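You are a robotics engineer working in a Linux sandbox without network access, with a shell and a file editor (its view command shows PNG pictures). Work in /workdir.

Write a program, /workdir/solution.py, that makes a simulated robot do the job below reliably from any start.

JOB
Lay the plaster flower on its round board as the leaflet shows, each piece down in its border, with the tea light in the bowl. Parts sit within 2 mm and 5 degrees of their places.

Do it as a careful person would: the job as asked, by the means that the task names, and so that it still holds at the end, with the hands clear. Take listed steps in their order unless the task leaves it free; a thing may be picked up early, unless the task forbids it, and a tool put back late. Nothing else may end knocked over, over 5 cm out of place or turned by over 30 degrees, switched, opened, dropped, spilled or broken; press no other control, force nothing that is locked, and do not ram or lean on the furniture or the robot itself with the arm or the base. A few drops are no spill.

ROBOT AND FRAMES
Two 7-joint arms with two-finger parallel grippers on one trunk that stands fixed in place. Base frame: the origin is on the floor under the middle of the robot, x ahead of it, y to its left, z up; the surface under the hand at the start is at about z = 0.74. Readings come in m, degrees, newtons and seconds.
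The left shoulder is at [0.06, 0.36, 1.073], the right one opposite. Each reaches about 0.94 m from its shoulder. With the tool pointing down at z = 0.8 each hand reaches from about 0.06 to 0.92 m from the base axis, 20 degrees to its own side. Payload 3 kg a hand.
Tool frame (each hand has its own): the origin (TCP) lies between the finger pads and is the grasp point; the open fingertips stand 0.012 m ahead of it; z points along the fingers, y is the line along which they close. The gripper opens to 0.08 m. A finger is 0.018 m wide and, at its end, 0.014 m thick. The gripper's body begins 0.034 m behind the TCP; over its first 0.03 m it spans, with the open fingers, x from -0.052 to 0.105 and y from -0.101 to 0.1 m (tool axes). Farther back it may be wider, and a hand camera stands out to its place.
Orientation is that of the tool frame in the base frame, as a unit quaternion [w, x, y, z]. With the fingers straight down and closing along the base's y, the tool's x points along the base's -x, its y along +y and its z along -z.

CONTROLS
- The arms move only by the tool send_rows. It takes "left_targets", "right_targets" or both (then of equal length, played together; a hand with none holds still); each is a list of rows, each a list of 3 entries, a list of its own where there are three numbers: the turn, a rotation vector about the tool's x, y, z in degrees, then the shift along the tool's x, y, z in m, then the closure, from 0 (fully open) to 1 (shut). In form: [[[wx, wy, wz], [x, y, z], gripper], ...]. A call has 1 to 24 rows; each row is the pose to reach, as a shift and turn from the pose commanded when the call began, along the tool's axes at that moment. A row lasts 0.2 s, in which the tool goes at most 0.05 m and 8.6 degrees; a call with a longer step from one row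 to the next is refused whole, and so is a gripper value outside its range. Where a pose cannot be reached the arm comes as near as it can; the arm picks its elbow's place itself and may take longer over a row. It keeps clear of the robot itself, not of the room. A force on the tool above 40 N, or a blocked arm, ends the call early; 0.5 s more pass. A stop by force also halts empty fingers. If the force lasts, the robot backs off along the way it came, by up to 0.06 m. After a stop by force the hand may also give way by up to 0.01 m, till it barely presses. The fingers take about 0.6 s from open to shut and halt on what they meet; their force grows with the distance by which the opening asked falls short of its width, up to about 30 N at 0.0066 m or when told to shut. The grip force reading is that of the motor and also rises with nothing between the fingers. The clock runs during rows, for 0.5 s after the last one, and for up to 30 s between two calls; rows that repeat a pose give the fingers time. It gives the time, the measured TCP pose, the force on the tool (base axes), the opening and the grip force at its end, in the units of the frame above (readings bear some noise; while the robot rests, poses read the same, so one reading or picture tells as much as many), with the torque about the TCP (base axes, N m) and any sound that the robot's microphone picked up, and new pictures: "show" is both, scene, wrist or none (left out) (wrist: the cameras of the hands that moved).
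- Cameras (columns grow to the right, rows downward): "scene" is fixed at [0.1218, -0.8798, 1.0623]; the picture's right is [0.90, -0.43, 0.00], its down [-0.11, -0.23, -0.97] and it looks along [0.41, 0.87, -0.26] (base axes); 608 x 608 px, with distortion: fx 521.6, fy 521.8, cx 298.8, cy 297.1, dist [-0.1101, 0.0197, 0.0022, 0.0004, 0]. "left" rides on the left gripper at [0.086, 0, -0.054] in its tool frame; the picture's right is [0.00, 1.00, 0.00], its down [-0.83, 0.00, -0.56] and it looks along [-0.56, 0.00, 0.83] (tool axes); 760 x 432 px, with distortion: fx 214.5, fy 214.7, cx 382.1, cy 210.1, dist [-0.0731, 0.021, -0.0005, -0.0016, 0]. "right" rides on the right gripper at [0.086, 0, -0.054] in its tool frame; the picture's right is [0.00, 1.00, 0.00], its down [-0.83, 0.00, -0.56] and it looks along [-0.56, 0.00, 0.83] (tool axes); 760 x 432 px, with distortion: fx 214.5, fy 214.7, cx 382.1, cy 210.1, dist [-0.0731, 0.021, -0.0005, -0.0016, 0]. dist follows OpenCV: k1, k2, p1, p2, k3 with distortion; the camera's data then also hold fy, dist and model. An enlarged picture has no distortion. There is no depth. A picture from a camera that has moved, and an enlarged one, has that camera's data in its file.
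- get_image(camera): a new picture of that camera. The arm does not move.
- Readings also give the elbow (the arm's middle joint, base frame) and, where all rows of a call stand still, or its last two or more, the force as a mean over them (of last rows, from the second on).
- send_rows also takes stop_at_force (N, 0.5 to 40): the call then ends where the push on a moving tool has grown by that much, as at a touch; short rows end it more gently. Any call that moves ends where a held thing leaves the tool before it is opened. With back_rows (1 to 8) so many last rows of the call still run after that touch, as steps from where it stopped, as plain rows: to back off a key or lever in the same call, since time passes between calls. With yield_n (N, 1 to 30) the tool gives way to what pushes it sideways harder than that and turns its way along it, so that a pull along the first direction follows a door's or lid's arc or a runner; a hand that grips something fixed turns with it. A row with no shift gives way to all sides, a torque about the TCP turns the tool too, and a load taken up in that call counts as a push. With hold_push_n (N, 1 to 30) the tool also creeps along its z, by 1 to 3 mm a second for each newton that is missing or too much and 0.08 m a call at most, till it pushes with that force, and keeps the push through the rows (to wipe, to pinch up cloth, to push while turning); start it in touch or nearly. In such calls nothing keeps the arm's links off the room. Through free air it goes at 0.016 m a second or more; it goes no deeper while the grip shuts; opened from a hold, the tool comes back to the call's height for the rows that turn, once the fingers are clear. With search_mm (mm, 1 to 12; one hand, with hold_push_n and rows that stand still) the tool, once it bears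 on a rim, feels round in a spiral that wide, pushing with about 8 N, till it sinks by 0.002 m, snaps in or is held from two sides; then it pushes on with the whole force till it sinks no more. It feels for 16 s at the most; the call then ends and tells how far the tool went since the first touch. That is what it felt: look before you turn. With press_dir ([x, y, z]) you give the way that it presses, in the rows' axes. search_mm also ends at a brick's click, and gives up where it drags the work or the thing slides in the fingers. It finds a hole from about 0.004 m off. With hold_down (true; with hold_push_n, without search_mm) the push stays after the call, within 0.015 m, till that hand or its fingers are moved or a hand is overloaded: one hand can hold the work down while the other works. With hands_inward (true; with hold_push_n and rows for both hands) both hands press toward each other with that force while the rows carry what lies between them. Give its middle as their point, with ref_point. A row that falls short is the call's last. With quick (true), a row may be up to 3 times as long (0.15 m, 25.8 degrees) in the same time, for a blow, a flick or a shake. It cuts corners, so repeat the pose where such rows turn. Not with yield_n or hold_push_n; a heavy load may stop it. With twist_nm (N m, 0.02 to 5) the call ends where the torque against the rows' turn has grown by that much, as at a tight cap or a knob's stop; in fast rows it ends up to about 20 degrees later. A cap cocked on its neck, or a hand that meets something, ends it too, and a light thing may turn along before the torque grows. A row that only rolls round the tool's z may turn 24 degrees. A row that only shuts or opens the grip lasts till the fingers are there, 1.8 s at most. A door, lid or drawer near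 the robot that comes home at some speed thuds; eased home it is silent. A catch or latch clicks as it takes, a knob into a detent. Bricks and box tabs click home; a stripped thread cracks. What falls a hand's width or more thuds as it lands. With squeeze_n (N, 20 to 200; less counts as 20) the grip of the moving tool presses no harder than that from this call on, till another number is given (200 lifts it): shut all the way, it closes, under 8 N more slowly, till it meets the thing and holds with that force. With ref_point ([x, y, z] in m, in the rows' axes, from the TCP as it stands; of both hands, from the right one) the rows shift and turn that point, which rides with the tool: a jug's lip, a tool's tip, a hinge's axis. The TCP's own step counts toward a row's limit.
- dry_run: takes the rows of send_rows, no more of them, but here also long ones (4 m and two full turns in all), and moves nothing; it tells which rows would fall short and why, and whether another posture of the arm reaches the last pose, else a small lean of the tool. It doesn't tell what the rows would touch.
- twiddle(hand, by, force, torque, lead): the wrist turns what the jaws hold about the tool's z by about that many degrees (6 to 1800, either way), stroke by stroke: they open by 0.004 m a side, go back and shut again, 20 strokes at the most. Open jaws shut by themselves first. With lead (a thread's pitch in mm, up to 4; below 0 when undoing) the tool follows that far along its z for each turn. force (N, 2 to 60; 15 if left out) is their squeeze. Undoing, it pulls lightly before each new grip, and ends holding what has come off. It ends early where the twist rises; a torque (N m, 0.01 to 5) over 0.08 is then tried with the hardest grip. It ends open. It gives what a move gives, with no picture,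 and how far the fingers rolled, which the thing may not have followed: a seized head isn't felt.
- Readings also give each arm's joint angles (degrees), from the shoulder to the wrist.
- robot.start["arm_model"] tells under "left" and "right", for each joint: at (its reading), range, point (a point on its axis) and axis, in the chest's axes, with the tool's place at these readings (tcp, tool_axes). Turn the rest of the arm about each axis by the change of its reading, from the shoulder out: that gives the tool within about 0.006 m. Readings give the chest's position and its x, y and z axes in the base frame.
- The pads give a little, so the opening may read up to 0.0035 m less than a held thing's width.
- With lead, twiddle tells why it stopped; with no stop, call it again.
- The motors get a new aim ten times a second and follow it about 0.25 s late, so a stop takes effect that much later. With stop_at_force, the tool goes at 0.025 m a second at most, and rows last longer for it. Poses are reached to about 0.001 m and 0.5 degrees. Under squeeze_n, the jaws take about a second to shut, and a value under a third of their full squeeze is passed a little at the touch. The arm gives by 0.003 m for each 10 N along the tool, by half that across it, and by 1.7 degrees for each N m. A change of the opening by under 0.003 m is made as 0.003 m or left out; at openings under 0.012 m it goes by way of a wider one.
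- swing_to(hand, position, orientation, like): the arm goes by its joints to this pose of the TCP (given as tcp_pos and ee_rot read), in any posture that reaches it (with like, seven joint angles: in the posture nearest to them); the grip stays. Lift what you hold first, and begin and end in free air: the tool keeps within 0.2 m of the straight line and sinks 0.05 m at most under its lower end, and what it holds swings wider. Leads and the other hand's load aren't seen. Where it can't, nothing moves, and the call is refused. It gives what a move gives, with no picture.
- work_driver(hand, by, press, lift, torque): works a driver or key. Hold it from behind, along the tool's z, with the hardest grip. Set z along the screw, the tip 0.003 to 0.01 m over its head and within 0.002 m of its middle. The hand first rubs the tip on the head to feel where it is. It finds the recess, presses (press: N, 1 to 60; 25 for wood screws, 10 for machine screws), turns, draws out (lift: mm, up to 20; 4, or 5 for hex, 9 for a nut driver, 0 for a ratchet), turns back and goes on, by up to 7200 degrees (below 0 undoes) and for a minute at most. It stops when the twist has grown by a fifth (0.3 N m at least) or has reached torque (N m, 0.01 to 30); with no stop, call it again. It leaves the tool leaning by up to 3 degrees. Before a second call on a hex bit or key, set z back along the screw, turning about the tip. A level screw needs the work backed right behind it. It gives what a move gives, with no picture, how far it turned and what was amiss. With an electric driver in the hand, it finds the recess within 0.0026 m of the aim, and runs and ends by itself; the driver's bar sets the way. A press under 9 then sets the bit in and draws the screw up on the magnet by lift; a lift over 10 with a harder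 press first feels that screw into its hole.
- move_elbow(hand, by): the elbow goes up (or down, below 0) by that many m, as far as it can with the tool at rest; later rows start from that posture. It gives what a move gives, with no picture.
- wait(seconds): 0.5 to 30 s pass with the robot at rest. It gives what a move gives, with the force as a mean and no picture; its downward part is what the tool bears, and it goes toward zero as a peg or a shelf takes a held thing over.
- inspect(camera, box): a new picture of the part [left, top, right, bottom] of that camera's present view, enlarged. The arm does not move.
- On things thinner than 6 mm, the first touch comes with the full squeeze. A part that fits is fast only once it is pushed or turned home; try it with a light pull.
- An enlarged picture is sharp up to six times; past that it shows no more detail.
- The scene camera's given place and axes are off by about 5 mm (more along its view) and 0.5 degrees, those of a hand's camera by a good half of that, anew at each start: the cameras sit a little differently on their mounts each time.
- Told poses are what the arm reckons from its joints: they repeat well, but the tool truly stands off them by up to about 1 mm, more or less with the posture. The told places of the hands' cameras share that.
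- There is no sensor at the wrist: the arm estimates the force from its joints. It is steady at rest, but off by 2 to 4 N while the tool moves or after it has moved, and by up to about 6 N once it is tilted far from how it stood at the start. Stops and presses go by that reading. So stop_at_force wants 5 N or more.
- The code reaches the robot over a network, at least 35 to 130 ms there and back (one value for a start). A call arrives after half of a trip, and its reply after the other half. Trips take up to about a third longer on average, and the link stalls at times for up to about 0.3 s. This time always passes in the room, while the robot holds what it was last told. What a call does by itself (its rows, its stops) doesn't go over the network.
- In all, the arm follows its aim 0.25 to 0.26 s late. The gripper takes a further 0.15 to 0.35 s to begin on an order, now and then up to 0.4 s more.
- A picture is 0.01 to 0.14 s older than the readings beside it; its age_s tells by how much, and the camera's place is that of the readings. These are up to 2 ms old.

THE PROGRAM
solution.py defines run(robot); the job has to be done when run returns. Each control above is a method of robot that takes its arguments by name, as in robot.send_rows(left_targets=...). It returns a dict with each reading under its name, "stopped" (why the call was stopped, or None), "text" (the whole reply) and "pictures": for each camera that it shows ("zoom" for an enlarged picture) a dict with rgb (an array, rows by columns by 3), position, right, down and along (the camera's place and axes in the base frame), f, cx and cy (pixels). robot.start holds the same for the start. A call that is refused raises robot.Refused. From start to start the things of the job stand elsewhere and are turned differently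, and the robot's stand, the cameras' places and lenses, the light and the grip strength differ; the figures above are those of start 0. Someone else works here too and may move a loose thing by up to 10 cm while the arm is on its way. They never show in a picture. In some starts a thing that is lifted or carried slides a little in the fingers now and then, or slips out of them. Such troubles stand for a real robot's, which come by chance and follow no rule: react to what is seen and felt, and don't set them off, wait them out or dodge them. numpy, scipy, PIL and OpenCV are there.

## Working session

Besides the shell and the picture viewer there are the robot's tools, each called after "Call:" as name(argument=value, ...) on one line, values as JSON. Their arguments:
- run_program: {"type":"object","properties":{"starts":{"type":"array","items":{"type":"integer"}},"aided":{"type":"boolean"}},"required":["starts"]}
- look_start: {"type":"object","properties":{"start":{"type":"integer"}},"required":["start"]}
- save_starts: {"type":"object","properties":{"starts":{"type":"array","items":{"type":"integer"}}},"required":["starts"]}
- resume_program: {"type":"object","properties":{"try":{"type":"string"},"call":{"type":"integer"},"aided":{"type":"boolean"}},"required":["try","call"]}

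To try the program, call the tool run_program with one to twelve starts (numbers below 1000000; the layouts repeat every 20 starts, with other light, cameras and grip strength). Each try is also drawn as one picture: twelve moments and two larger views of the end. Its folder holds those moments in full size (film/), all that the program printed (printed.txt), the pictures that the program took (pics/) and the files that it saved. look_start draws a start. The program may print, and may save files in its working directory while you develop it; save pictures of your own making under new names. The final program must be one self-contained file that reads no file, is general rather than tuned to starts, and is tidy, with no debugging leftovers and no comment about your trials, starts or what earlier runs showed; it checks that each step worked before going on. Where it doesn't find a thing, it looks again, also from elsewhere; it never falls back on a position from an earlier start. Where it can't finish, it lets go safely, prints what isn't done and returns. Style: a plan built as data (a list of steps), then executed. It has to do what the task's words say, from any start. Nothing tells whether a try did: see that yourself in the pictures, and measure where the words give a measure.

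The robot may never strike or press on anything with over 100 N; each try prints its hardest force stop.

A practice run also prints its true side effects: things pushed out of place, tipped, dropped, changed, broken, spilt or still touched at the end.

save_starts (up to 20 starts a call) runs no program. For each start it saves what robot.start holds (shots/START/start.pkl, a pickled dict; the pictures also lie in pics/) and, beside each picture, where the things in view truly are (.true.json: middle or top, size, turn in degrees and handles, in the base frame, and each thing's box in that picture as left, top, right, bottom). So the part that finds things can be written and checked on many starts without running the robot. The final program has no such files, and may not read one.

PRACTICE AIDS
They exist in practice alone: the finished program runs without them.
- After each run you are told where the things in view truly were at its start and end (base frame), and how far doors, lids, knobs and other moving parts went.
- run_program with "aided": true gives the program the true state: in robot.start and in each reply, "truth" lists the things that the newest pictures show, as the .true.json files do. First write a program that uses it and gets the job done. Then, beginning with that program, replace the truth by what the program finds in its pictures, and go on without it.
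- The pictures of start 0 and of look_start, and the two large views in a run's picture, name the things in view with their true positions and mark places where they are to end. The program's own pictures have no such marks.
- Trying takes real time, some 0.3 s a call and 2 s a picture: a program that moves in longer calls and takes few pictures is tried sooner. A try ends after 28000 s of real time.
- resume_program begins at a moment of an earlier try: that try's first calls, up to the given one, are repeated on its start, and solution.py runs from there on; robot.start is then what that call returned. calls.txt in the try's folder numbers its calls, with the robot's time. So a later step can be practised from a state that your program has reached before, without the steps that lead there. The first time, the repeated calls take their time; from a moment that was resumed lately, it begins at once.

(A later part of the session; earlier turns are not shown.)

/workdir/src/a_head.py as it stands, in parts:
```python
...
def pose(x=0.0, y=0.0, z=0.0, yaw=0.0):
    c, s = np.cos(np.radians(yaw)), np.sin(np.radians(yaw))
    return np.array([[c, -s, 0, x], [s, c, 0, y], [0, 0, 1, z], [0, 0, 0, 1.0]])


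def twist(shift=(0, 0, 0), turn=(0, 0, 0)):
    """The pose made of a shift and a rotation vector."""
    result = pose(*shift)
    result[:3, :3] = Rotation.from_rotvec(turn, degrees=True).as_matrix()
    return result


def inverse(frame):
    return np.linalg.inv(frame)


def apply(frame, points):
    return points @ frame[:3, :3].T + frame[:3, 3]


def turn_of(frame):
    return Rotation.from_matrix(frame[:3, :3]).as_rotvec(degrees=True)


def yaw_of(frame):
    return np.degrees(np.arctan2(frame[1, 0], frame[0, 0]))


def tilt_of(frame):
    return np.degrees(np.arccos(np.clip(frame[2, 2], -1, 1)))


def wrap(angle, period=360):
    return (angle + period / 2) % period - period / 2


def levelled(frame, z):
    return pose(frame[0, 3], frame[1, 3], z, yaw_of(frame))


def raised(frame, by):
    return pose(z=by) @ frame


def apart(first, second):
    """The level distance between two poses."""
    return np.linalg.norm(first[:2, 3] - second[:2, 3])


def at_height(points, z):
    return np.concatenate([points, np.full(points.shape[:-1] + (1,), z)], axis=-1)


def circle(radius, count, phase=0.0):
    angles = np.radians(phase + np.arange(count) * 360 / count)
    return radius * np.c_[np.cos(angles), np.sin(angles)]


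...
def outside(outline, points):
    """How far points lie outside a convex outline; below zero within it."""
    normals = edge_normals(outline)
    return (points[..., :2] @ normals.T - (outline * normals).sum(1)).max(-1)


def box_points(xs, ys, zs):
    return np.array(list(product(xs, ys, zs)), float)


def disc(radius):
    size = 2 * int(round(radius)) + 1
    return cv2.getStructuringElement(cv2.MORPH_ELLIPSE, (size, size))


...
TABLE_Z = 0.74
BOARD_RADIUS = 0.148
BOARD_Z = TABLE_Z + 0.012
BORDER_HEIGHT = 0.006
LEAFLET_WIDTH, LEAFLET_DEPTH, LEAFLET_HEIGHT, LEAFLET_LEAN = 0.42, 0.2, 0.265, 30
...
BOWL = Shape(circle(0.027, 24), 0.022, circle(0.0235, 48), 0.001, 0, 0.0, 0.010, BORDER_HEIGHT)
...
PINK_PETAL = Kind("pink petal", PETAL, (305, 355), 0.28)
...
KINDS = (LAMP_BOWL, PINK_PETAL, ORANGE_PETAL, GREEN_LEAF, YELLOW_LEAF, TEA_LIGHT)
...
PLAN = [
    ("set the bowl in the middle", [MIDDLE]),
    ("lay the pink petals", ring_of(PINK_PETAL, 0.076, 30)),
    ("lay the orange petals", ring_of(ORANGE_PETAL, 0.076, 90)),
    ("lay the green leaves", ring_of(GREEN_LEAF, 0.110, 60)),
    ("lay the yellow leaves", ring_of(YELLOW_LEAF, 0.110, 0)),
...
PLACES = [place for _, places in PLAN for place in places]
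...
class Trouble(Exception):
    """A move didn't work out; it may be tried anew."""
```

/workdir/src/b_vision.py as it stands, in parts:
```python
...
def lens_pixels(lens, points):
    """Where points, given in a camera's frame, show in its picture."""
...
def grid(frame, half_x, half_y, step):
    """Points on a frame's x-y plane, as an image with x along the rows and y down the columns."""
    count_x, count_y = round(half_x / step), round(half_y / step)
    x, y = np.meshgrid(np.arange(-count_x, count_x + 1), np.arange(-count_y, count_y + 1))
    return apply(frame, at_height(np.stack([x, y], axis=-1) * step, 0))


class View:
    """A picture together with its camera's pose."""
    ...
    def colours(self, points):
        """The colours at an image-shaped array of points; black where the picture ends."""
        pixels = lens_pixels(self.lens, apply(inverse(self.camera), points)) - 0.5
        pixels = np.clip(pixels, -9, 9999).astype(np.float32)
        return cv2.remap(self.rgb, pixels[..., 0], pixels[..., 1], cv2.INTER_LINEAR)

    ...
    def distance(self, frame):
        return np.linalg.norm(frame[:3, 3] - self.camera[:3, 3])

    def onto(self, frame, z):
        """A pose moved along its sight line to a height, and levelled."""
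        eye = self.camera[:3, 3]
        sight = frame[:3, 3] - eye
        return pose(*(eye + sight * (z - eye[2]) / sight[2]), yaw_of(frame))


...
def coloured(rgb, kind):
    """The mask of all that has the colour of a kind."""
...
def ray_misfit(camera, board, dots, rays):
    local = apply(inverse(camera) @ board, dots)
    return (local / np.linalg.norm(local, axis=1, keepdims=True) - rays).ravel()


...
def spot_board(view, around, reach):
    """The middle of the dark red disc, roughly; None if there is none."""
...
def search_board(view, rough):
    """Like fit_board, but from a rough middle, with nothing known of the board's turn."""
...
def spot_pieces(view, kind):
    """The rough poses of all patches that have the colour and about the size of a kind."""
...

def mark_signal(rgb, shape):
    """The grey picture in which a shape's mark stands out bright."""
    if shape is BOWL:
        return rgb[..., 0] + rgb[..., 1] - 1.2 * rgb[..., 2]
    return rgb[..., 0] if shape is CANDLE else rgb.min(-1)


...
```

```bash
cd /workdir/src; cat > c_arm.py <<'E'

# ---------------------------------------------------------------- arms

# A hand's frame is its tool frame turned over: z points up the fingers, x away from the camera.
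FLIP = np.diag([-1.0, 1.0, -1.0, 1.0])
FULL_OPENING = 0.08
FINGERTIP = 0.012
WRIST_RISE, WRIST_OFFSET, LONGEST_STRETCH = 0.207, 0.088, 0.708
HAND_BULK = np.r_[
    box_points((-0.052, 0, 0.052), (-0.101, -0.05, 0, 0.05, 0.101), (0.034, 0.12)),
    box_points((-0.105, -0.08), (-0.025, 0.025), (0.034,)),
    box_points((-0.13,), (-0.03, 0.03), (0.06, 0.11)),
    np.concatenate([at_height(circle(0.07, 8), z) for z in (0.15, 0.22, 0.3)]),
]
PICTURE_CLEAR_ROWS = 0.62   # the share of a hand camera's picture above the fingers


def fingertips(opening):
    sides = [side * (opening / 2 + depth) for side in (-1, 1) for depth in (0, 0.007, 0.014)]
    return box_points((-0.009, 0, 0.009), sides, (-FINGERTIP,))


def camera_pose(picture):
    axes = np.c_[picture["right"], picture["down"], picture["along"]]
    result = pose(*picture["position"])
    result[:3, :3] = Rotation.from_matrix(axes).as_matrix()
    return result


class Arm:
    """One arm with its gripper and its camera."""

    def __init__(self, robot, name):
        self.robot, self.name = robot, name
        self.side = 1 if name == "left" else -1
        self.shoulder = (np.array(robot.start["chest position"])
                         + robot.start["arm_model"][name]["point"][1])
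        self.closure = 0.0
        self.note(robot.start)
        self.lens = robot.start["pictures"][name]
        self.mount = inverse(self.hand) @ camera_pose(self.lens)
        self.rest = pose(0.38, 0.52 * self.side, 1.04) @ twist(turn=(0, 15, 0))

    def note(self, reply):
        w, x, y, z = reply[self.name + "_ee_rot"]
        tool = pose(*reply[self.name + "_tcp_pos"])
        tool[:3, :3] = Rotation.from_quat([x, y, z, w]).as_matrix()
        self.hand = tool @ FLIP
        self.opening = reply[self.name + "_opening"]

    # -- what the arm can do

    def polar(self, hand):
        """Radius and bearing from the shoulder, height, and the wrist's roll off its mid range."""
        x, y = hand[:2, 3] - self.shoulder[:2]
        bearing = np.degrees(np.arctan2(y, x))
        roll = wrap(yaw_of(hand) - bearing + 45 * self.side)
        return np.array([np.hypot(x, y), bearing, hand[2, 3], roll])

    def strain(self, hand):
        """A cost that grows toward the arm's limits and is infinite beyond them."""
        radius, _, _, roll = self.polar(hand)
        span = apply(hand, np.array([0, 0, WRIST_RISE])) - self.shoulder
        along = span @ hand[:3, 2]
        stretch = np.hypot(along, np.sqrt(span @ span - along ** 2) - WRIST_OFFSET)
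        if stretch > LONGEST_STRETCH or abs(roll) > 152:
            return np.inf
        return (40 * max(0, stretch - 0.68) + 0.04 * max(0, abs(roll) - 115)
                + 15 * max(0, 0.3 - radius) + 6 * max(0, -self.side * hand[1, 3] - 0.1))

    def between(self, start, goal, shares):
        """Poses on the way from one to another, round the shoulder and within the wrist's range."""
        first, last = self.polar(start), self.polar(goal)
        leans = [turn_of(pose(yaw=-yaw_of(hand)) @ hand) for hand in (start, goal)]
        poses = []
        for share in shares:
            radius, bearing, z, roll = first + share * (last - first)
            x, y = self.shoulder[:2] + circle(radius, 1, bearing)[0]
            lean = twist(turn=leans[0] + share * (leans[1] - leans[0]))
            poses.append(pose(x, y, z, roll + bearing - 45 * self.side) @ lean)
        return poses

    def rows(self, poses):
        rows, before = [], np.zeros(3)
        for hand in poses:
            change = FLIP @ inverse(self.hand) @ hand @ FLIP
            turn = turn_of(change)
            if np.linalg.norm(turn - before) > 180:
                turn *= 1 - 360 / np.linalg.norm(turn)
            rows.append([turn.tolist(), change[:3, 3].tolist(), self.closure])
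            before = turn
        return rows

    def can_follow(self, goals):
        """Whether the robot's own dry run gets through these poses."""
        poses = []
        for start, goal in zip([self.hand] + goals, goals):
            count = 3 if apart(start, goal) > 0.01 or abs(yaw_of(inverse(start) @ goal)) > 5 else 1
            poses += self.between(start, goal, np.arange(1, count + 1) / count)
        try:
            reply = self.robot.dry_run(**{self.name + "_targets": self.rows(poses)})
        except self.robot.Refused:
            return False
        return f"{self.name} hand would fall short" not in reply

    # -- moving

    def send(self, poses, **options):
        try:
            reply = self.robot.send_rows(**{self.name + "_targets": self.rows(poses)}, **options)
        except self.robot.Refused as refusal:
            raise Trouble(f"the {self.name} arm refused a move: {refusal}") from refusal
        self.note(reply)
        return reply["stopped"]

    def way(self, start, goal, pace):
        """Poses a row apart that ease from one pose to another."""
        probe = self.between(start, goal, np.linspace(0, 1, 9))
        steps = [inverse(one) @ other for one, other in zip(probe, probe[1:])]
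        rows = 8 * max(max(np.linalg.norm(step[:3, 3]) / pace, np.linalg.norm(turn_of(step)) / 7.5)
                       for step in steps)
        speeds = np.r_[0.3, 0.7, np.ones(max(0, int(np.ceil(rows - 2)))), 0.7, 0.3]
        return self.between(start, goal, np.cumsum(speeds) / speeds.sum())

    def move(self, *goals, pace=0.04):
        """Goes through poses in free air and comes to rest at the last."""
        poses = [hand for start, goal in zip((self.hand,) + goals, goals)
                 for hand in self.way(start, goal, pace)]
        poses += poses[-1:] * 2
        for first in range(0, len(poses), 22):
            stopped = self.send(poses[first:first + 22])
            if stopped:
                raise Trouble(f"the {self.name} arm was stopped: {stopped}")
        miss = inverse(goals[-1]) @ self.hand
        if np.linalg.norm(miss[:3, 3]) > 0.005 or np.linalg.norm(turn_of(miss)) > 3:
            raise Trouble(f"the {self.name} arm fell short")

    def lower(self, goal, pace):
        """Feels its way to a pose just below; returns the height that is left where it touched."""
        count = int(np.ceil(np.linalg.norm(goal[:3, 3] - self.hand[:3, 3]) / pace))
        count = min(max(count, 1), 22)
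        self.send(self.between(self.hand, goal, np.arange(1, count + 1) / count) + [goal],
                  stop_at_force=7)
        return self.hand[2, 3] - goal[2, 3]

    def open_to(self, opening):
        """Moves the fingers alone; 0 shuts them on what lies between them."""
        self.closure = float(np.clip(1 - opening / FULL_OPENING, 0, 1))
        self.send([self.hand] * 3)

    # -- looking

    def look(self):
        """The camera's whole view, without the part that the gripper takes up."""
        picture = dict(self.robot.get_image(camera=self.name)["pictures"][self.name])
        picture["rgb"] = picture["rgb"][:int(PICTURE_CLEAR_ROWS * len(picture["rgb"]))]
        return View(picture, self.hand @ self.mount)

    def look_at(self, middle, radius):
        """An enlarged view of a level disc, or of as much of it as the camera has before it."""
        camera = self.hand @ self.mount
        height, width = self.lens["rgb"].shape[:2]
        rim = apply(middle, at_height(circle(radius, 48), 0))
        pixels = lens_pixels(self.lens, apply(inverse(camera), rim))
        limit = [width, 0.8 * height]
        low, high = np.clip(pixels.min(0), 0, limit), np.clip(pixels.max(0), 0, limit)
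        centre = (low + high) / 2
        half = np.maximum((high - low) / 2, [width / 12, height / 12])
        box = np.r_[np.maximum(centre - half, 0), np.minimum(centre + half, [width, height])]
        reply = self.robot.inspect(camera=self.name, box=[int(round(edge)) for edge in box])
        return View(reply["pictures"]["zoom"], camera)

    def look_for(self, kind, guess, reach, least=0.7):
        """The pose of a piece near a guess, or None, and the view in which it was sought."""
        view = self.look_at(guess @ pose(z=kind.shape.height), reach + 0.028)
        return fit_piece(view, kind, guess, reach, least), view

    def calibrate(self, sightings, board):
        """Corrects the camera's mount by views of the board from several sides.

        Returns the board's pose, or None if the views don't agree.
        """
        def unpack(x):
            return (self.mount @ twist(x[:3] / 1000, x[3:6]),
                    levelled(board @ pose(x[6] / 1000, x[7] / 1000, 0, x[8]), BOARD_Z))

        def misfits(x):
            mount, plate = unpack(x)
            return np.concatenate([ray_misfit(hand @ mount, plate, dots, rays)
                                   for hand, dots, rays in sightings])

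        x = least_squares(lambda x: np.r_[misfits(x) / 0.003, x[:6] / [3, 3, 3, 0.4, 0.4, 0.4]],
                          np.zeros(9)).x
        if np.sqrt(np.mean(misfits(x) ** 2)) > 0.004:
            return None
        self.mount, board = unpack(x)
        return board

E
cat > d_job.py <<'E'

# ---------------------------------------------------------------- the job

CARRY_Z = 0.785         # the underside of a carried piece passes over all that lies on the board
FINGER_GAP = 0.006      # between an open finger and its piece
ENTRY_GAP = 0.004       # between a piece and its border at the last look
TRIES_PER_PIECE = 5


@dataclass(eq=False)
class Piece:
    kind: Kind
    pose: np.ndarray


@dataclass(eq=False)
class Move:
    """One way to carry a piece: to its place, or else to a spot where it is taken anew."""
    cost: float
    arm: Arm
    piece: Piece
    grip: np.ndarray        # the hand's pose in the piece's frame
    width: float            # of the piece between the fingers
    target: np.ndarray      # the piece's pose at the end
    place: Place = None


def grips(shape, for_seat):
    """Ways to hold a shape, as cost, hand pose and width.

    To go into its seat, a piece is held across its width and by its upper part.
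    """
    leans = (0, 8, -8) if for_seat else (0, 10, -10, 20, -20, 30, -30)
    height = FINGERTIP + (shape.tip_height if for_seat or shape is BOWL else 0.006)
    for yaw, lean in product(range(0, 360, 30 if not shape.period else 180 if for_seat else 90), leans):
        endways = bool(shape.period) and yaw % 180 != 0
        length = shape.outline[:, 0]
        x = (length.min() + length.max()) / 2 if endways else shape.widest_at
        grip = pose(x, 0, height + 0.009 * np.sin(np.radians(abs(lean))), yaw) @ twist(turn=(0, lean, 0))
        yield 0.15 * abs(lean) + endways, grip, np.ptp(shape.outline[:, 0 if endways else 1])


def hovering(piece, grip):
    """The hand's pose when it holds a piece straight over a pose, at the height for carrying."""
    return raised(piece @ grip, max(CARRY_Z - piece[2, 3], 0.02))


class Job:
    """What is known of the table, and the actions that change it."""

    def __init__(self, robot):
        self.arms = [Arm(robot, "left"), Arm(robot, "right")]
        self.board = None
        self.leaflet = None
        self.tubs = []          # where something tall stands
        self.loose = []
        self.laid = {}          # each filled place, with its piece's pose in the board's frame
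        self.known_table = []   # points that are surely on the table
        self.last_seen = None   # where a piece went missing
        self.holding = None     # the move whose piece is in a hand

    # -- the room that there is

    def lying(self):
        return self.loose + [Piece(place.kind, self.board @ at) for place, at in self.laid.items()]

    def headroom(self, points, but=None, margin=0.001):
        """How far the lowest of some points is over what lies beneath it."""
        floor = np.full(len(points), TABLE_Z)
        over_board = np.linalg.norm(points[:, :2] - self.board[:2, 3], axis=1) < BOARD_RADIUS + margin
        floor[over_board] = BOARD_Z + BORDER_HEIGHT
        middle = points[:, :2].mean(0)
        for piece in self.lying():
            if piece is not but and np.linalg.norm(piece.pose[:2, 3] - middle) < 0.18:
                shape = piece.kind.shape
                top = apply(piece.pose, at_height(shape.outline, shape.height))[:, 2].max()
                over = outside(shape.outline, apply(inverse(levelled(piece.pose, 0)), points)) < margin
                floor[over] = np.maximum(floor[over], top)
        return (points[:, 2] - floor).min()

    def off_leaflet(self, points):
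        x, y, z = np.moveaxis(apply(inverse(self.leaflet), points), -1, 0)
        lean = np.radians(LEAFLET_LEAN)
        return np.maximum.reduce([abs(y) - LEAFLET_WIDTH / 2, z * np.sin(lean) - x * np.cos(lean),
                                  x - LEAFLET_DEPTH, z - LEAFLET_HEIGHT])

    def leeway(self, hand):
        """How far a hand is from the leaflet and the plaster tub."""
        points = apply(hand, HAND_BULK)
        gaps = [np.maximum(np.linalg.norm(points[:, :2] - tub, axis=1) - 0.06,
                           points[:, 2] - TABLE_Z - 0.14).min() for tub in self.tubs]
        if self.leaflet is not None:
            gaps.append(self.off_leaflet(points).min())
        return min(gaps, default=1.0)

    def effort(self, arm, hand, width, piece):
        """The cost of taking or leaving a piece with the hand there; infinite if it can't be."""
        cost = arm.strain(hand)
        if cost == np.inf:
            return cost
        leeway = self.leeway(hand)
        if (leeway < 0.012 or self.headroom(apply(hand, HAND_BULK), piece, 0.03) < 0.004
                or self.headroom(apply(hand, fingertips(width + FINGER_GAP)), piece) < 0.001):
            return np.inf
        cramped = self.headroom(apply(hand, fingertips(width + 2 * FINGER_GAP)), piece, 0.002) < 0.001
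        return cost + 50 * max(0, 0.04 - leeway) + cramped

    def route(self, arm, start, goal):
        """Poses to go through, the goal last, that keep off all tall things; None if none do."""
        least = min(0.012, self.leeway(start) - 0.001)
        middle = arm.between(start, goal, [0.5])[0]
        backs = [[]] + [[pose(x=-back) @ middle] for back in (0.05, 0.1)]
        backs += [[pose(x=-back) @ start, pose(x=-back) @ goal] for back in (0.05, 0.1, 0.15)]
        for stops in backs:
            legs = zip([start] + stops, stops + [goal])
            if all(self.leeway(hand) > least for one, other in legs
                   for hand in arm.between(one, other, np.linspace(0, 1, 25))):
                return stops + [goal]
        return None

    def travel(self, arm, goal, pace=0.04):
        stops = self.route(arm, arm.hand, goal)
        if stops is None:
            raise Trouble(f"no free way for the {arm.name} hand")
        arm.move(*stops, pace=pace)

    def rise(self, arm):
        low = CARRY_Z + 0.02 - arm.hand[2, 3]
        if low > 0.002:
            arm.move(raised(arm.hand, low), pace=0.015)

    def park(self, arm):
        if np.linalg.norm(arm.hand[:3, 3] - arm.rest[:3, 3]) > 0.01:
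            self.rise(arm)
            self.travel(arm, arm.rest)

    def make_room_for(self, arm):
        for other in self.arms:
            if other is not arm:
                self.park(other)

    # -- looking round

    def facing(self, arm, spot, back, z, turn=0):
        """A hand pose that stands back from a spot and has it before the camera."""
        hand = pose(*spot[:2, 3], z, arm.polar(spot)[1] + turn) @ pose(x=-back)
        radius, bearing = arm.polar(hand)[:2]
        hand[:2, 3] += circle(np.clip(radius, 0.33, 0.72) - radius, 1, bearing)[0]
        return hand

    def viewpoints(self, near=None):
        """Moves the free hands from one viewpoint to the next and yields the arm that looks."""
        arms = [arm for arm in self.arms if self.holding is None or arm is not self.holding.arm]
        posts = []
        if near is not None:
            arms.sort(key=lambda arm: arm.polar(near)[0] * 0.5 + apart(arm.hand, near))
            posts.append((arms[0], self.facing(arms[0], near, 0.03, 0.98)))
        for x, y, z, lean in ((0.38, 0.52, 1.04, 15), (0.58, 0.36, 1.06, 0), (0.4, 0.12, 1.04, 15),
                              (0.68, 0.5, 1.06, 0), (0.55, 0.1, 1.06, 0), (0.5, 0.62, 0.98, 0)):
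            posts += [(arm, pose(x, y * arm.side, z) @ twist(turn=(0, lean, 0))) for arm in arms
                      if self.holding is None or y > 0.3]
        for arm, post in posts:
            try:
                if arm.side * post[1, 3] < 0.3:
                    self.make_room_for(arm)
                self.rise(arm)
                self.travel(arm, post)
            except Trouble as trouble:
                print(f"a viewpoint is left out: {trouble}")
                continue
            yield arm

    def sight_board(self, arm):
        """Seeks the board anew from where an arm is; returns what fit_board does."""
        rough = spot_board(arm.look(), pose(0.55, 0, BOARD_Z), 0.6)
        found = None if rough is None else search_board(arm.look_at(rough, 0.165), rough)
        if found and self.board is not None:
            # The pattern repeats every third of a turn: keep the places' names as they were.
            turn = yaw_of(found[0]) - yaw_of(self.board)
            back = pose(yaw=wrap(turn, 120) - turn)
            found = (found[0] @ back, apply(inverse(back), found[1]), found[2])
        return found

    def find_board(self):
        for arm in self.viewpoints(self.board):
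            found = self.sight_board(arm)
            if found:
                self.board = levelled(found[0], BOARD_Z)
                return
        raise Trouble("the board isn't to be seen")

    def see_board(self, arm):
        """The board's pose as an arm's camera has it now, with its dots and their sight lines."""
        found = fit_board(arm.look_at(self.board, 0.152), self.board)
        if not found or apart(found[0], self.board) > 0.004 or abs(yaw_of(inverse(self.board) @ found[0])) > 1.5:
            found = self.sight_board(arm)
        if found:
            self.board = levelled(found[0], BOARD_Z)
        return found

    def calibrate(self, arm):
        self.make_room_for(arm)
        sightings = []
        for turn in (55, -20, -95):
            self.travel(arm, self.facing(arm, self.board, 0.05, 0.91, turn * arm.side))
            found = self.see_board(arm)
            if not found:
                self.find_board()
                raise Trouble("the board isn't where it was")
            sightings.append((arm.hand, *found[1:]))
        board = arm.calibrate(sightings, self.board)
        if board is None:
            raise Trouble(f"the {arm.name} camera's views of the board disagree")
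        self.board = board

    def find_leaflet(self):
        views = []
        for arm in self.viewpoints():
            views.append(arm.look())
            if len(views) >= 4:
                self.leaflet = find_leaflet(views, self.board)
                if self.leaflet is not None:
                    return
        raise Trouble("the leaflet isn't to be seen")

    def missing(self, kind):
        wanted = sum(place.kind is kind for place in PLACES)
        return wanted - sum(piece.kind is kind for piece in self.lying())

    def behind_leaflet(self, view, spot):
        sight = np.linspace(view.camera[:3, 3], spot[:3, 3], 120)
        return self.off_leaflet(sight).min() < 0

    def rested(self, found, view):
        """A measured pose, put flat on the table where it plainly lies there."""
        steep = view.camera[2, 3] - found[2, 3] > 0.9 * view.distance(found)
        flat = abs(found[2, 3] - TABLE_Z) < 0.002 + 0.008 * view.distance(found)
        return view.onto(found, TABLE_Z) if flat and tilt_of(found) < (9 if steep else 4) else found

    def scan(self, arm):
        """Adds the pieces that show from where an arm is and aren't known yet."""
        view = arm.look()
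        self.tubs += [tub[:2, 3] for tub in spot_tubs(view)
                      if not self.behind_leaflet(view, tub) and apart(tub, self.board) > 0.35]
        for kind in KINDS:
            for spot in sorted(spot_pieces(view, kind) if self.missing(kind) else [], key=view.distance):
                if (not self.missing(kind) or view.distance(spot) > 0.62 or self.behind_leaflet(view, spot)
                        or self.accounted_for(view, kind, spot)):
                    continue
                found, close_view = arm.look_for(kind, spot, 0.028)
                if found is not None and not any(apart(found, piece.pose) < 0.012 and piece.kind is kind
                                                 for piece in self.lying()):
                    self.loose.append(Piece(kind, self.rested(found, close_view)))
                    self.known_table.append(found[:2, 3])

    def accounted_for(self, view, kind, spot):
        """Whether a patch in a view is a piece that is already known."""
        lift = 0.8 * kind.shape.height
        return any(apart(view.onto(raised(piece.pose, lift), TABLE_Z + lift), spot) < 0.016
                   for piece in self.lying() if piece.kind is kind)

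    def find_pieces(self, kinds):
        """Looks round until no piece of these kinds is missing, or there is no viewpoint left."""
        if any(map(self.missing, kinds)):
            for arm in self.viewpoints(self.last_seen):
                self.scan(arm)
                if not any(map(self.missing, kinds)):
                    break

    # -- choosing a move

    def seat(self, place, board):
        return board @ (self.laid[place.within] if place.within else pose()) @ place.seat

    def moves(self, piece, targets, place=None):
        """All ways to carry a piece to one of some poses, the easiest first."""
        found = []
        for arm, (cost, grip, width) in product(self.arms, grips(piece.kind.shape, place is not None)):
            cost += self.effort(arm, piece.pose @ grip, width, piece)
            if cost == np.inf:
                continue
            start = arm.polar(piece.pose @ grip)[3]
            for target in targets:
                total = (cost + self.effort(arm, target @ grip, width, piece)
                         + abs(arm.polar(target @ grip)[3] - start) / 120 + abs(start) / 400)
                if total < np.inf:
                    found.append(Move(total, arm, piece, grip, width, target, place))
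        return sorted(found, key=lambda move: move.cost)

    def direct_moves(self, piece, place):
        seat = self.seat(place, self.board)
        turns = range(0, 360, piece.kind.shape.period or 45)
        return self.moves(piece, [levelled(seat @ pose(yaw=turn), seat[2, 3]) for turn in turns], place)

    def free_spots(self):
        """Bare spots on the table, those nearest to the front of the board first."""
        table = np.r_[self.known_table, self.board[:2, 3] + circle(BOARD_RADIUS, 12)]
        hull = cv2.convexHull(table.astype(np.float32))[:, 0]
        spots = grid(levelled(self.board, TABLE_Z), 0.42, 0.42, 0.03).reshape(-1, 3)
        free = (outside(hull, spots) < 0.01) & (self.off_leaflet(spots) > 0.1)
        free &= np.linalg.norm(spots[:, :2] - self.board[:2, 3], axis=1) > BOARD_RADIUS + 0.055
        for piece in self.loose:
            free &= np.linalg.norm(spots[:, :2] - piece.pose[:2, 3], axis=1) > 0.08
        front = self.board[:2, 3] - [0.1, 0]
        return sorted(spots[free], key=lambda spot: np.linalg.norm(spot[:2] - front))

    def relay_moves(self, piece, place):
        """Moves to a spot on the table from which the piece can go on to its place."""
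        found = []
        yaws = yaw_of(self.seat(place, self.board)) + np.array([0, 60, -60, 120, -120, 180])
        for spot, yaw in product(self.free_spots()[:16:2], yaws):
            target = pose(*spot, yaw)
            moves = self.moves(piece, [target])[:2]
            onward = self.direct_moves(Piece(piece.kind, target), place) if moves else []
            for move in moves if onward else []:
                move.cost += onward[0].cost + 2 * apart(target, piece.pose)
                found.append(move)
            if len(found) >= 16:
                break
        return sorted(found, key=lambda move: move.cost)

    def feasible(self, move):
        arm, grip = move.arm, move.grip
        over_piece, over_target = hovering(move.piece.pose, grip), hovering(move.target, grip)
        there = self.route(arm, arm.hand, over_piece)
        back = self.route(arm, over_piece, over_target)
        if there is None or back is None:
            return False
        self.make_room_for(arm)
        return arm.can_follow(there + [move.piece.pose @ grip, over_piece] + back + [move.target @ grip])

    def choose(self, pieces, places):
        """The next move: pieces and places are paired so that all of them are easy."""
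        options = [[self.direct_moves(piece, place) for place in places] for piece in pieces]
        costs = np.array([[moves[0].cost if moves else 20 for moves in row] for row in options])
        pairs = sorted(zip(*linear_sum_assignment(costs)), key=lambda pair: costs[pair])
        for row, column in pairs:
            for move in options[row][column][:8]:
                if self.feasible(move):
                    return move
        for row, column in pairs:
            for move in self.relay_moves(pieces[row], places[column]):
                if self.feasible(move):
                    return move
        raise Trouble(f"no hand can get at a {pieces[0].kind.name}")

    # -- handling a piece

    def forget(self, piece):
        self.loose.remove(piece)
        self.last_seen = piece.pose

    def take(self, move):
        arm, piece = move.arm, move.piece
        arm.closure = float(max(0, 1 - (move.width + 2 * FINGER_GAP) / FULL_OPENING))
        self.travel(arm, hovering(piece.pose, move.grip))
        found, view = arm.look_for(piece.kind, piece.pose, 0.012)
        if found is None:
            self.forget(piece)
            raise Trouble(f"a {piece.kind.name} isn't where it was")
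        change = inverse(piece.pose) @ found
        piece.pose = self.rested(found, view)
        if np.linalg.norm(change[:3, 3]) > 0.008 or abs(yaw_of(change)) > 8:
            raise Trouble(f"a {piece.kind.name} lies otherwise than it did")
        grasp = piece.pose @ move.grip
        arm.move(raised(grasp, 0.016), pace=0.015)
        self.forget(piece)
        if arm.lower(grasp, 0.003) > 0.002:
            raise Trouble(f"the fingers met something beside a {piece.kind.name}")
        self.holding = move
        arm.open_to(0)
        if not -0.005 < arm.opening - move.width < 0.003:
            self.release()
            raise Trouble(f"the fingers didn't close on the {piece.kind.name}")
        arm.move(hovering(piece.pose, move.grip), pace=0.012)

    def release(self):
        move, self.holding = self.holding, None
        self.last_seen = move.arm.hand
        move.arm.open_to(max(move.width, move.arm.opening) + 1.5 * FINGER_GAP)

    def see_held(self):
        """Measures how the piece sits between the fingers."""
        move, arm = self.holding, self.holding.arm
        found, _ = arm.look_for(move.piece.kind, arm.hand @ inverse(move.grip), 0.008)
        if found is None:
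            raise Trouble(f"the {move.piece.kind.name} doesn't show between the fingers")
        move.grip = inverse(found) @ arm.hand

    def insert(self, move):
        """Brings the held piece over its seat, by what the hand's camera sees of both, and down."""
        arm, shape = move.arm, move.piece.kind.shape
        spin = pose(yaw=yaw_of(inverse(self.seat(move.place, self.board)) @ move.target))
        entry = shape.sinks + ENTRY_GAP
        for _ in range(7):
            found = self.see_board(arm)
            if not found:
                self.rise(arm)
                self.find_board()
                self.make_room_for(arm)
                self.travel(arm, hovering(self.seat(move.place, self.board) @ spin, move.grip), 0.03)
                continue
            self.see_held()
            move.target = self.seat(move.place, found[0]) @ spin
            goal = move.target @ move.grip
            off = inverse(move.target) @ arm.hand @ inverse(move.grip)
            if self.leeway(goal) < 0.008 or arm.strain(goal) == np.inf or tilt_of(goal) > 15:
                raise Trouble(f"the {move.piece.kind.name} can't go in as it is held")
            if np.linalg.norm(off[:2, 3]) > 0.006 or abs(yaw_of(off)) > 8:
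                self.rise(arm)
                self.travel(arm, hovering(move.target, move.grip), 0.03)
            elif off[2, 3] > entry + 0.003 or np.linalg.norm(off[:2, 3]) > 0.001 or abs(yaw_of(off)) > 1.5:
                arm.move(raised(goal, entry), pace=0.008)
            else:
                arm.move(raised(goal, shape.sinks + 0.002), pace=0.008)
                if arm.lower(goal, 0.0012) < 0.002:
                    return
                print(f"the {move.piece.kind.name} met its border; aiming anew")
                arm.move(raised(goal, entry), pace=0.008)
        raise Trouble(f"the {move.piece.kind.name} won't go in")

    def set_down(self):
        """Puts the held piece on the table under the hand."""
        move, arm = self.holding, self.holding.arm
        goal = move.target @ move.grip
        arm.move(raised(goal, 0.016), pace=0.012)
        arm.lower(goal, 0.002)
        self.release()
        self.rise(arm)
        self.loose.append(Piece(move.piece.kind, move.target))

    def check(self, arm, place, board):
        """Looks whether a place's piece sits in it, and notes what it finds."""
        shape, seat = place.kind.shape, self.seat(place, board)
        found, _ = arm.look_for(place.kind, seat, 0.006, least=0.6)
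        self.laid.pop(place, None)
        self.last_seen = seat
        if found is None:
            raise Trouble(f"no {place.kind.name} shows in its place")
        off = inverse(seat) @ found
        shift, turn = np.linalg.norm(off[:2, 3]), abs(wrap(yaw_of(off), shape.period or 360))
        if shift > 0.0018 or abs(off[2, 3]) > 0.0015 or tilt_of(off) > 3 or (shape.period and turn > 4.5):
            self.loose.append(Piece(place.kind, found))
            raise Trouble(f"a {place.kind.name} isn't down in its place")
        self.laid[place] = levelled(inverse(board) @ found, (inverse(board) @ seat)[2, 3])

    def lay_one(self, places):
        """Makes one move toward filling the open ones among some places."""
        places = [place for place in places if place not in self.laid]
        kind = places[0].kind
        self.find_pieces([kind])
        pieces = [piece for piece in self.loose if piece.kind is kind]
        if not pieces:
            raise Trouble(f"no {kind.name} is to be seen")
        move = self.choose(pieces, places)
        self.take(move)
        self.travel(move.arm, hovering(move.target, move.grip), 0.03)
        if move.place is None:
            self.see_held()
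            self.set_down()
            return
        self.insert(move)
        self.release()
        self.rise(move.arm)
        found = self.see_board(move.arm)
        if not found:
            self.find_board()
            raise Trouble("the board isn't where it was")
        self.check(move.arm, move.place, found[0])

    def recover(self):
        """Gets both hands empty and up again."""
        move = self.holding
        if move and move.arm.opening > 0.5 * move.width:
            self.rise(move.arm)
            move.target = levelled(move.piece.pose, TABLE_Z)
            self.travel(move.arm, hovering(move.target, move.grip), 0.03)
            self.set_down()
        elif move:
            self.release()
        for arm in self.arms:
            self.rise(arm)

    # -- carrying out the plan

    def attempt(self, action, done, tries):
        """Repeats an action until it has had its effect; returns whether it has."""
        for _ in range(tries):
            try:
                self.recover()
                action()
            except Trouble as trouble:
                print(f"trying again: {trouble}")
                continue
            if done():
                return True
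        return False

    def steps(self):
        """The job as a list of name, action, test of its effect, and number of tries."""
        def always():
            return True

        def filling(name, places):
            return (name, lambda: self.lay_one(places), lambda: all(p in self.laid for p in places),
                    TRIES_PER_PIECE * len(places) + 3)

        return [
            ("find the board", self.find_board, always, 2),
            ("find the leaflet", self.find_leaflet, always, 2),
            *[(f"calibrate the {arm.name} camera", lambda arm=arm: self.calibrate(arm), always, 3)
              for arm in self.arms],
            ("find the pieces", lambda: self.find_pieces(KINDS), always, 2),
            *[filling(name, places) for name, places in PLAN],
            ("take the hands clear", lambda: [self.park(arm) for arm in self.arms], always, 2),
        ]


def run(robot):
    job = Job(robot)
    steps = job.steps()
    for number, (name, action, done, tries) in enumerate(steps):
        if not job.attempt(action, done, tries):
            job.attempt(*steps[-1][1:])
            print("not done: " + "; ".join(step[0] for step in steps[number:]))
            return
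        print(f"done: {name}")
E
python3 - <<'E'
s=open('/workdir/src/b_vision.py').read()
s=s.replace('''def mark_signal(rgb, shape):''','''def spot_tubs(view):
    """The near ends of pink patches too large for a petal: there the plaster tub stands."""
    step = 0.004
    points = grid(pose(0.7, 0, TABLE_Z), 0.8, 1.1, step)
    mask = cv2.morphologyEx(coloured(view.colours(points), PINK_PETAL).astype(np.uint8),
                            cv2.MORPH_CLOSE, disc(0.012 / step))
    count, labels, sizes, _ = cv2.connectedComponentsWithStats(mask)
    patches = [points[labels == label] for label in range(1, count)
               if sizes[label, cv2.CC_STAT_AREA] * step ** 2 > 0.006]
    return [pose(*patch[np.linalg.norm(patch - view.camera[:3, 3], axis=1).argmin()])
            for patch in patches]


def mark_signal(rgb, shape):''')
open('/workdir/src/b_vision.py','w').write(s)
E
cat > z_dev.py <<'E'

# ================= development harness =================
import pickle as _pickle, time as _time, traceback as _tb
np.set_printoptions(precision=2, suppress=True, linewidth=200)
def _d(T): return 'None' if T is None else f"{T[:3,3]*1000} yaw {yaw_of(T):.2f} tilt {tilt_of(T):.2f}"
_LOG = []; _N = [0, 0.0]
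class _Spy:
    def __init__(s, robot): s._r = robot; s.start = robot.start; s.Refused = robot.Refused
    def __getattr__(s, name):
        def call(**kw):
            _N[0] += 1
            try: r = getattr(s._r, name)(**kw)
            except s._r.Refused as e:
                print('   REFUSED', name, e); raise
            _N[1] = r.get('time', _N[1])
            e = {k: v for k, v in r.items() if k not in ('pictures', 'truth')}
            e['pictures'] = {c: {**{k: v for k, v in p.items() if k != 'rgb'}, 'jpg': cv2.imencode('.jpg', p['rgb'][..., ::-1], [1, 97, cv2.IMWRITE_JPEG_SAMPLING_FACTOR, cv2.IMWRITE_JPEG_SAMPLING_FACTOR_444])[1]} for c, p in r.get('pictures', {}).items()}
            _LOG.append((_N[0], name, kw, e))
            if name == 'dry_run' and ('short' in r['text'] or _N[0] < 60): print(f'   #{_N[0]} dry:', r['text'][:230])
            if r.get('stopped'): print(f'   #{_N[0]} t={_N[1]} STOPPED', r['stopped'])
            for k in r:
                if 'sound' in k or 'heard' in k or 'short' in k and name != 'dry_run': print(f'   #{_N[0]}', k, r[k])
            return r
        return call
def _wrap(cls, name, say):
    f = getattr(cls, name)
    def g(self, *a, **k):
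        out = f(self, *a, **k); print(f'   #{_N[0]} t={_N[1]} {name}:', say(self, out, *a, **k)); return out
    setattr(cls, name, g)
def _last(arm, key):
    for _, n, kw, e in reversed(_LOG):
        if arm.name + key in e: return e[arm.name + key]
_fp = fit_piece
def fit_piece(view, kind, guess, reach, least=0.7):
    out = _fp(view, kind, guess, reach, least); _LOG.append((_N[0], 'fit_piece', dict(camera=view.camera, kind=kind.name, guess=guess, reach=reach, least=least), dict(out=out))); return out
_fb = fit_board
def fit_board(view, guess):
    out = _fb(view, guess); _LOG.append((_N[0], 'fit_board', dict(camera=view.camera, guess=guess), dict(out=out))); return out
_wrap(Job, 'see_board', lambda s, o, arm: f"{_d(o[0])} n={len(o[1])}" if o else 'None')
_wrap(Job, 'find_leaflet', lambda s, o: _d(s.leaflet))
_wrap(Job, 'scan', lambda s, o, arm: f"{arm.name} {len(s.loose)} loose, tubs {np.array(s.tubs).round(2).tolist()}")
_wrap(Arm, 'look_for', lambda s, o, kind, *a, **k: f"{kind.name} {_d(o[0])}")
_wrap(Arm, 'calibrate', lambda s, o, *a: f"{s.name} mount {s.mount[:3,3]*1000} board {_d(o)}")
_wrap(Arm, 'lower', lambda s, o, *a: f"left {o*1000:.2f} mm force {_last(s,'_ft_force')} joints {_last(s,'_joint angles')}")
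_wrap(Arm, 'open_to', lambda s, o, w: f"{w*1000:.1f} -> {s.opening*1000:.1f} force {_last(s,'_gripper_force')}")
_wrap(Job, 'choose', lambda s, m, *a: f"{m.arm.name} {m.piece.kind.name} cost {m.cost:.2f} {'direct' if m.place else 'RELAY'} from {_d(m.piece.pose)} to {_d(m.target)} grip {_d(m.grip)}")
_wrap(Job, 'see_held', lambda s, o: f"grip {s.holding.grip[:3,3]*1000} {turn_of(pose(yaw=-yaw_of(s.holding.grip))@s.holding.grip)[:2]} yaw {yaw_of(s.holding.grip):.2f}" + (f" off {_d(inverse(s.holding.target)@s.holding.arm.hand@inverse(s.holding.grip))}"))
def _chk(s, o, arm, place, board):
    return 'CHECK ' + place.kind.name + ' ' + _d(inverse(s.seat(place, pose())) @ s.laid[place])
_wrap(Job, 'check', _chk)
_run = run
def run(robot):
    try: _run(_Spy(robot))
    finally: _pickle.dump((_LOG, {k: v for k, v in robot.start.items() if k != 'truth'}), open('log.pkl', 'wb')); print('cpu', _time.process_time())
E
cat > ../build.sh <<'E'
#!/bin/bash
cd /workdir/src; cat a_head.py b_vision.py c_arm.py d_job.py > ../solution.py
[ "$1" = final ] || cat z_dev.py >> ../solution.py
python3 -m py_compile ../solution.py && rm -rf ../__pycache__
E
chmod +x ../build.sh; ../build.sh
```

```text
(no output)
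```

Call:
run_program(starts=[0])

```text
start 0: the program ran to its end; ended at 655 s after 455 calls; force stops 0; side effects: none; picture: runs/004_start0/film.png
truly, at the start (base frame, m): flower board middle [0.541, -0.016, 0.749], turned -93.0 degrees; pink plaster petal middle [0.469, 0.254, 0.749], turned -9.0 degrees; orange plaster petal middle [0.689, -0.3, 0.749], turned 77.0 degrees; pink plaster petal middle [0.582, 0.348, 0.749], turned 80.0 degrees; orange plaster petal middle [0.424, -0.293, 0.749], turned -168.0 degrees; pink plaster petal middle [0.671, 0.23, 0.749], turned 142.0 degrees; orange plaster petal middle [0.392, -0.387, 0.749], turned 83.0 degrees; green plaster leaf middle [0.349, -0.17, 0.749], turned 109.0 degrees; yellow plaster leaf middle [0.347, 0.206, 0.749], turned 80.0 degrees; green plaster leaf middle [0.484, -0.377, 0.749], turned -82.0 degrees; yellow plaster leaf middle [0.591, 0.219, 0.749], turned 29.0 degrees; green plaster leaf middle [0.66, -0.385, 0.749], turned 17.0 degrees; yellow plaster leaf middle [0.445, 0.348, 0.749], turned -166.0 degrees; lamp bowl middle [0.713, 0.443, 0.751], turned 150.0 degrees; tea light middle [0.58, -0.29, 0.749], turned 2.0 degrees; leaflet middle [0.845, 0.037, 0.873], turned -93.0 degrees
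truly, at the end (base frame, m): flower board middle [0.541, -0.016, 0.749], turned -93.0 degrees; pink plaster petal middle [0.538, -0.087, 0.761], turned -93.0 degrees; orange plaster petal middle [0.545, 0.054, 0.761], turned 88.0 degrees; pink plaster petal middle [0.604, 0.016, 0.761], turned 27.0 degrees; orange plaster petal middle [0.477, -0.049, 0.761], turned -153.0 degrees; pink plaster petal middle [0.481, 0.021, 0.761], turned 147.0 degrees; orange plaster petal middle [0.601, -0.055, 0.761], turned -33.0 degrees; green plaster leaf middle [0.591, -0.114, 0.761], turned 117.0 degrees; yellow plaster leaf middle [0.482, -0.109, 0.761], turned 57.0 degrees; green plaster leaf middle [0.432, -0.012, 0.761], turned -3.0 degrees; yellow plaster leaf middle [0.65, -0.022, 0.761], turned -3.0 degrees; green plaster leaf middle [0.6, 0.076, 0.761], turned 57.0 degrees; yellow plaster leaf middle [0.49, 0.082, 0.761], turned 118.0 degrees; lamp bowl middle [0.541, -0.017, 0.763], turned 87.0 degrees; tea light middle [0.577, -0.29, 0.749], turned 1.0 degrees
7.0, 33.0, 127.4, -44.9, 27.6, -21.1]
   #408 t=574.4 open_to: 47.0 -> 47.3 force 0.1
   #410 t=576.4 choose: right tea light cost 0.02 direct from [ 579.21 -291.32  740.  ] yaw -0.01 tilt 0.00 to [541.38 -16.06 764.  ] yaw 27.25 tilt 0.00 grip [ 0.   0.  23.5] yaw 60.00 tilt 0.00
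   #412 t=578.7 look_for: tea light [ 579.5  -291.47  740.04] yaw -0.01 tilt 0.15
   #414 t=582.5 lower: left 0.40 mm force [-0.7, -0.6, 0.8] joints [-29.8, 36.7, 32.6, 127.5, -44.2, 27.2, -22.1]
   #415 t=584.1 open_to: 0.0 -> 36.0 force 29.9
   #418 t=589.6 see_board: [541.   -16.24 751.94] yaw 117.28 tilt 0.13 n=27
   #419 t=589.6 look_for: tea light None
trying again: the tea light doesn't show between the fingers
   #422 t=597.8 lower: left 0.30 mm force [0.4, 0.1, 1.4] joints [-29.7, 36.7, 32.5, 127.4, -44.2, 27.5, -22.0]
   #423 t=599.4 open_to: 47.0 -> 47.0 force 0.1
   #425 t=601.3 choose: right tea light cost 0.03 direct from [ 579.52 -291.44  740.  ] yaw -0.01 tilt 0.00 to [541.16 -15.73 764.  ] yaw 27.29 tilt 0.00 grip [ 0.   0.  23.5] yaw 60.00 tilt 0.00
   #427 t=603.7 look_for: tea light [ 579.43 -291.24  740.33] yaw -0.01 tilt 0.24
   #429 t=607.7 lower: left -0.20 mm force [-0.3, 0.0, 1.9] joints [-30.0, 36.9, 32.8, 127.4, -44.6, 27.6, -21.2]
   #430 t=609.4 open_to: 0.0 -> 36.2 force 29.5
   #433 t=615.0 see_board: [541.04 -16.34 751.88] yaw 117.26 tilt 0.07 n=27
   #434 t=615.0 look_for: tea light None
trying again: the tea light doesn't show between the fingers
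   #437 t=622.8 lower: left 0.00 mm force [-0.3, 1.1, 1.3] joints [-30.7, 37.2, 33.4, 127.4, -45.2, 27.4, -21.3]
   #438 t=624.2 open_to: 47.0 -> 47.0 force 0.0
   #440 t=626.1 choose: right tea light cost 0.02 direct from [ 579.55 -291.05  740.  ] yaw -0.01 tilt 0.00 to [541.2  -15.84 764.  ] yaw 27.27 tilt 0.00 grip [ 0.   0.  23.5] yaw 60.00 tilt 0.00
   #442 t=628.4 look_for: tea light [ 577.67 -289.98  740.07] yaw -0.02 tilt 0.42
   #444 t=632.3 lower: left 0.20 mm force [-0.1, 0.5, 1.3] joints [-29.4, 36.6, 32.3, 127.8, -45.3, 27.0, -20.6]
   #445 t=634.3 open_to: 0.0 -> 36.0 force 29.5
   #448 t=639.9 see_board: [541.03 -16.16 751.95] yaw 117.38 tilt 0.23 n=27
   #449 t=639.9 look_for: tea light None
trying again: the tea light doesn't show between the fingers
   #452 t=648.0 lower: left 0.40 mm force [0.0, -1.6, 0.9] joints [-30.1, 36.9, 33.1, 127.5, -44.9, 28.0, -20.8]
   #453 t=649.6 open_to: 47.0 -> 47.0 force 0.0
not done: put the tea light in the bowl; take the hands clear
cpu 27.045812666
```

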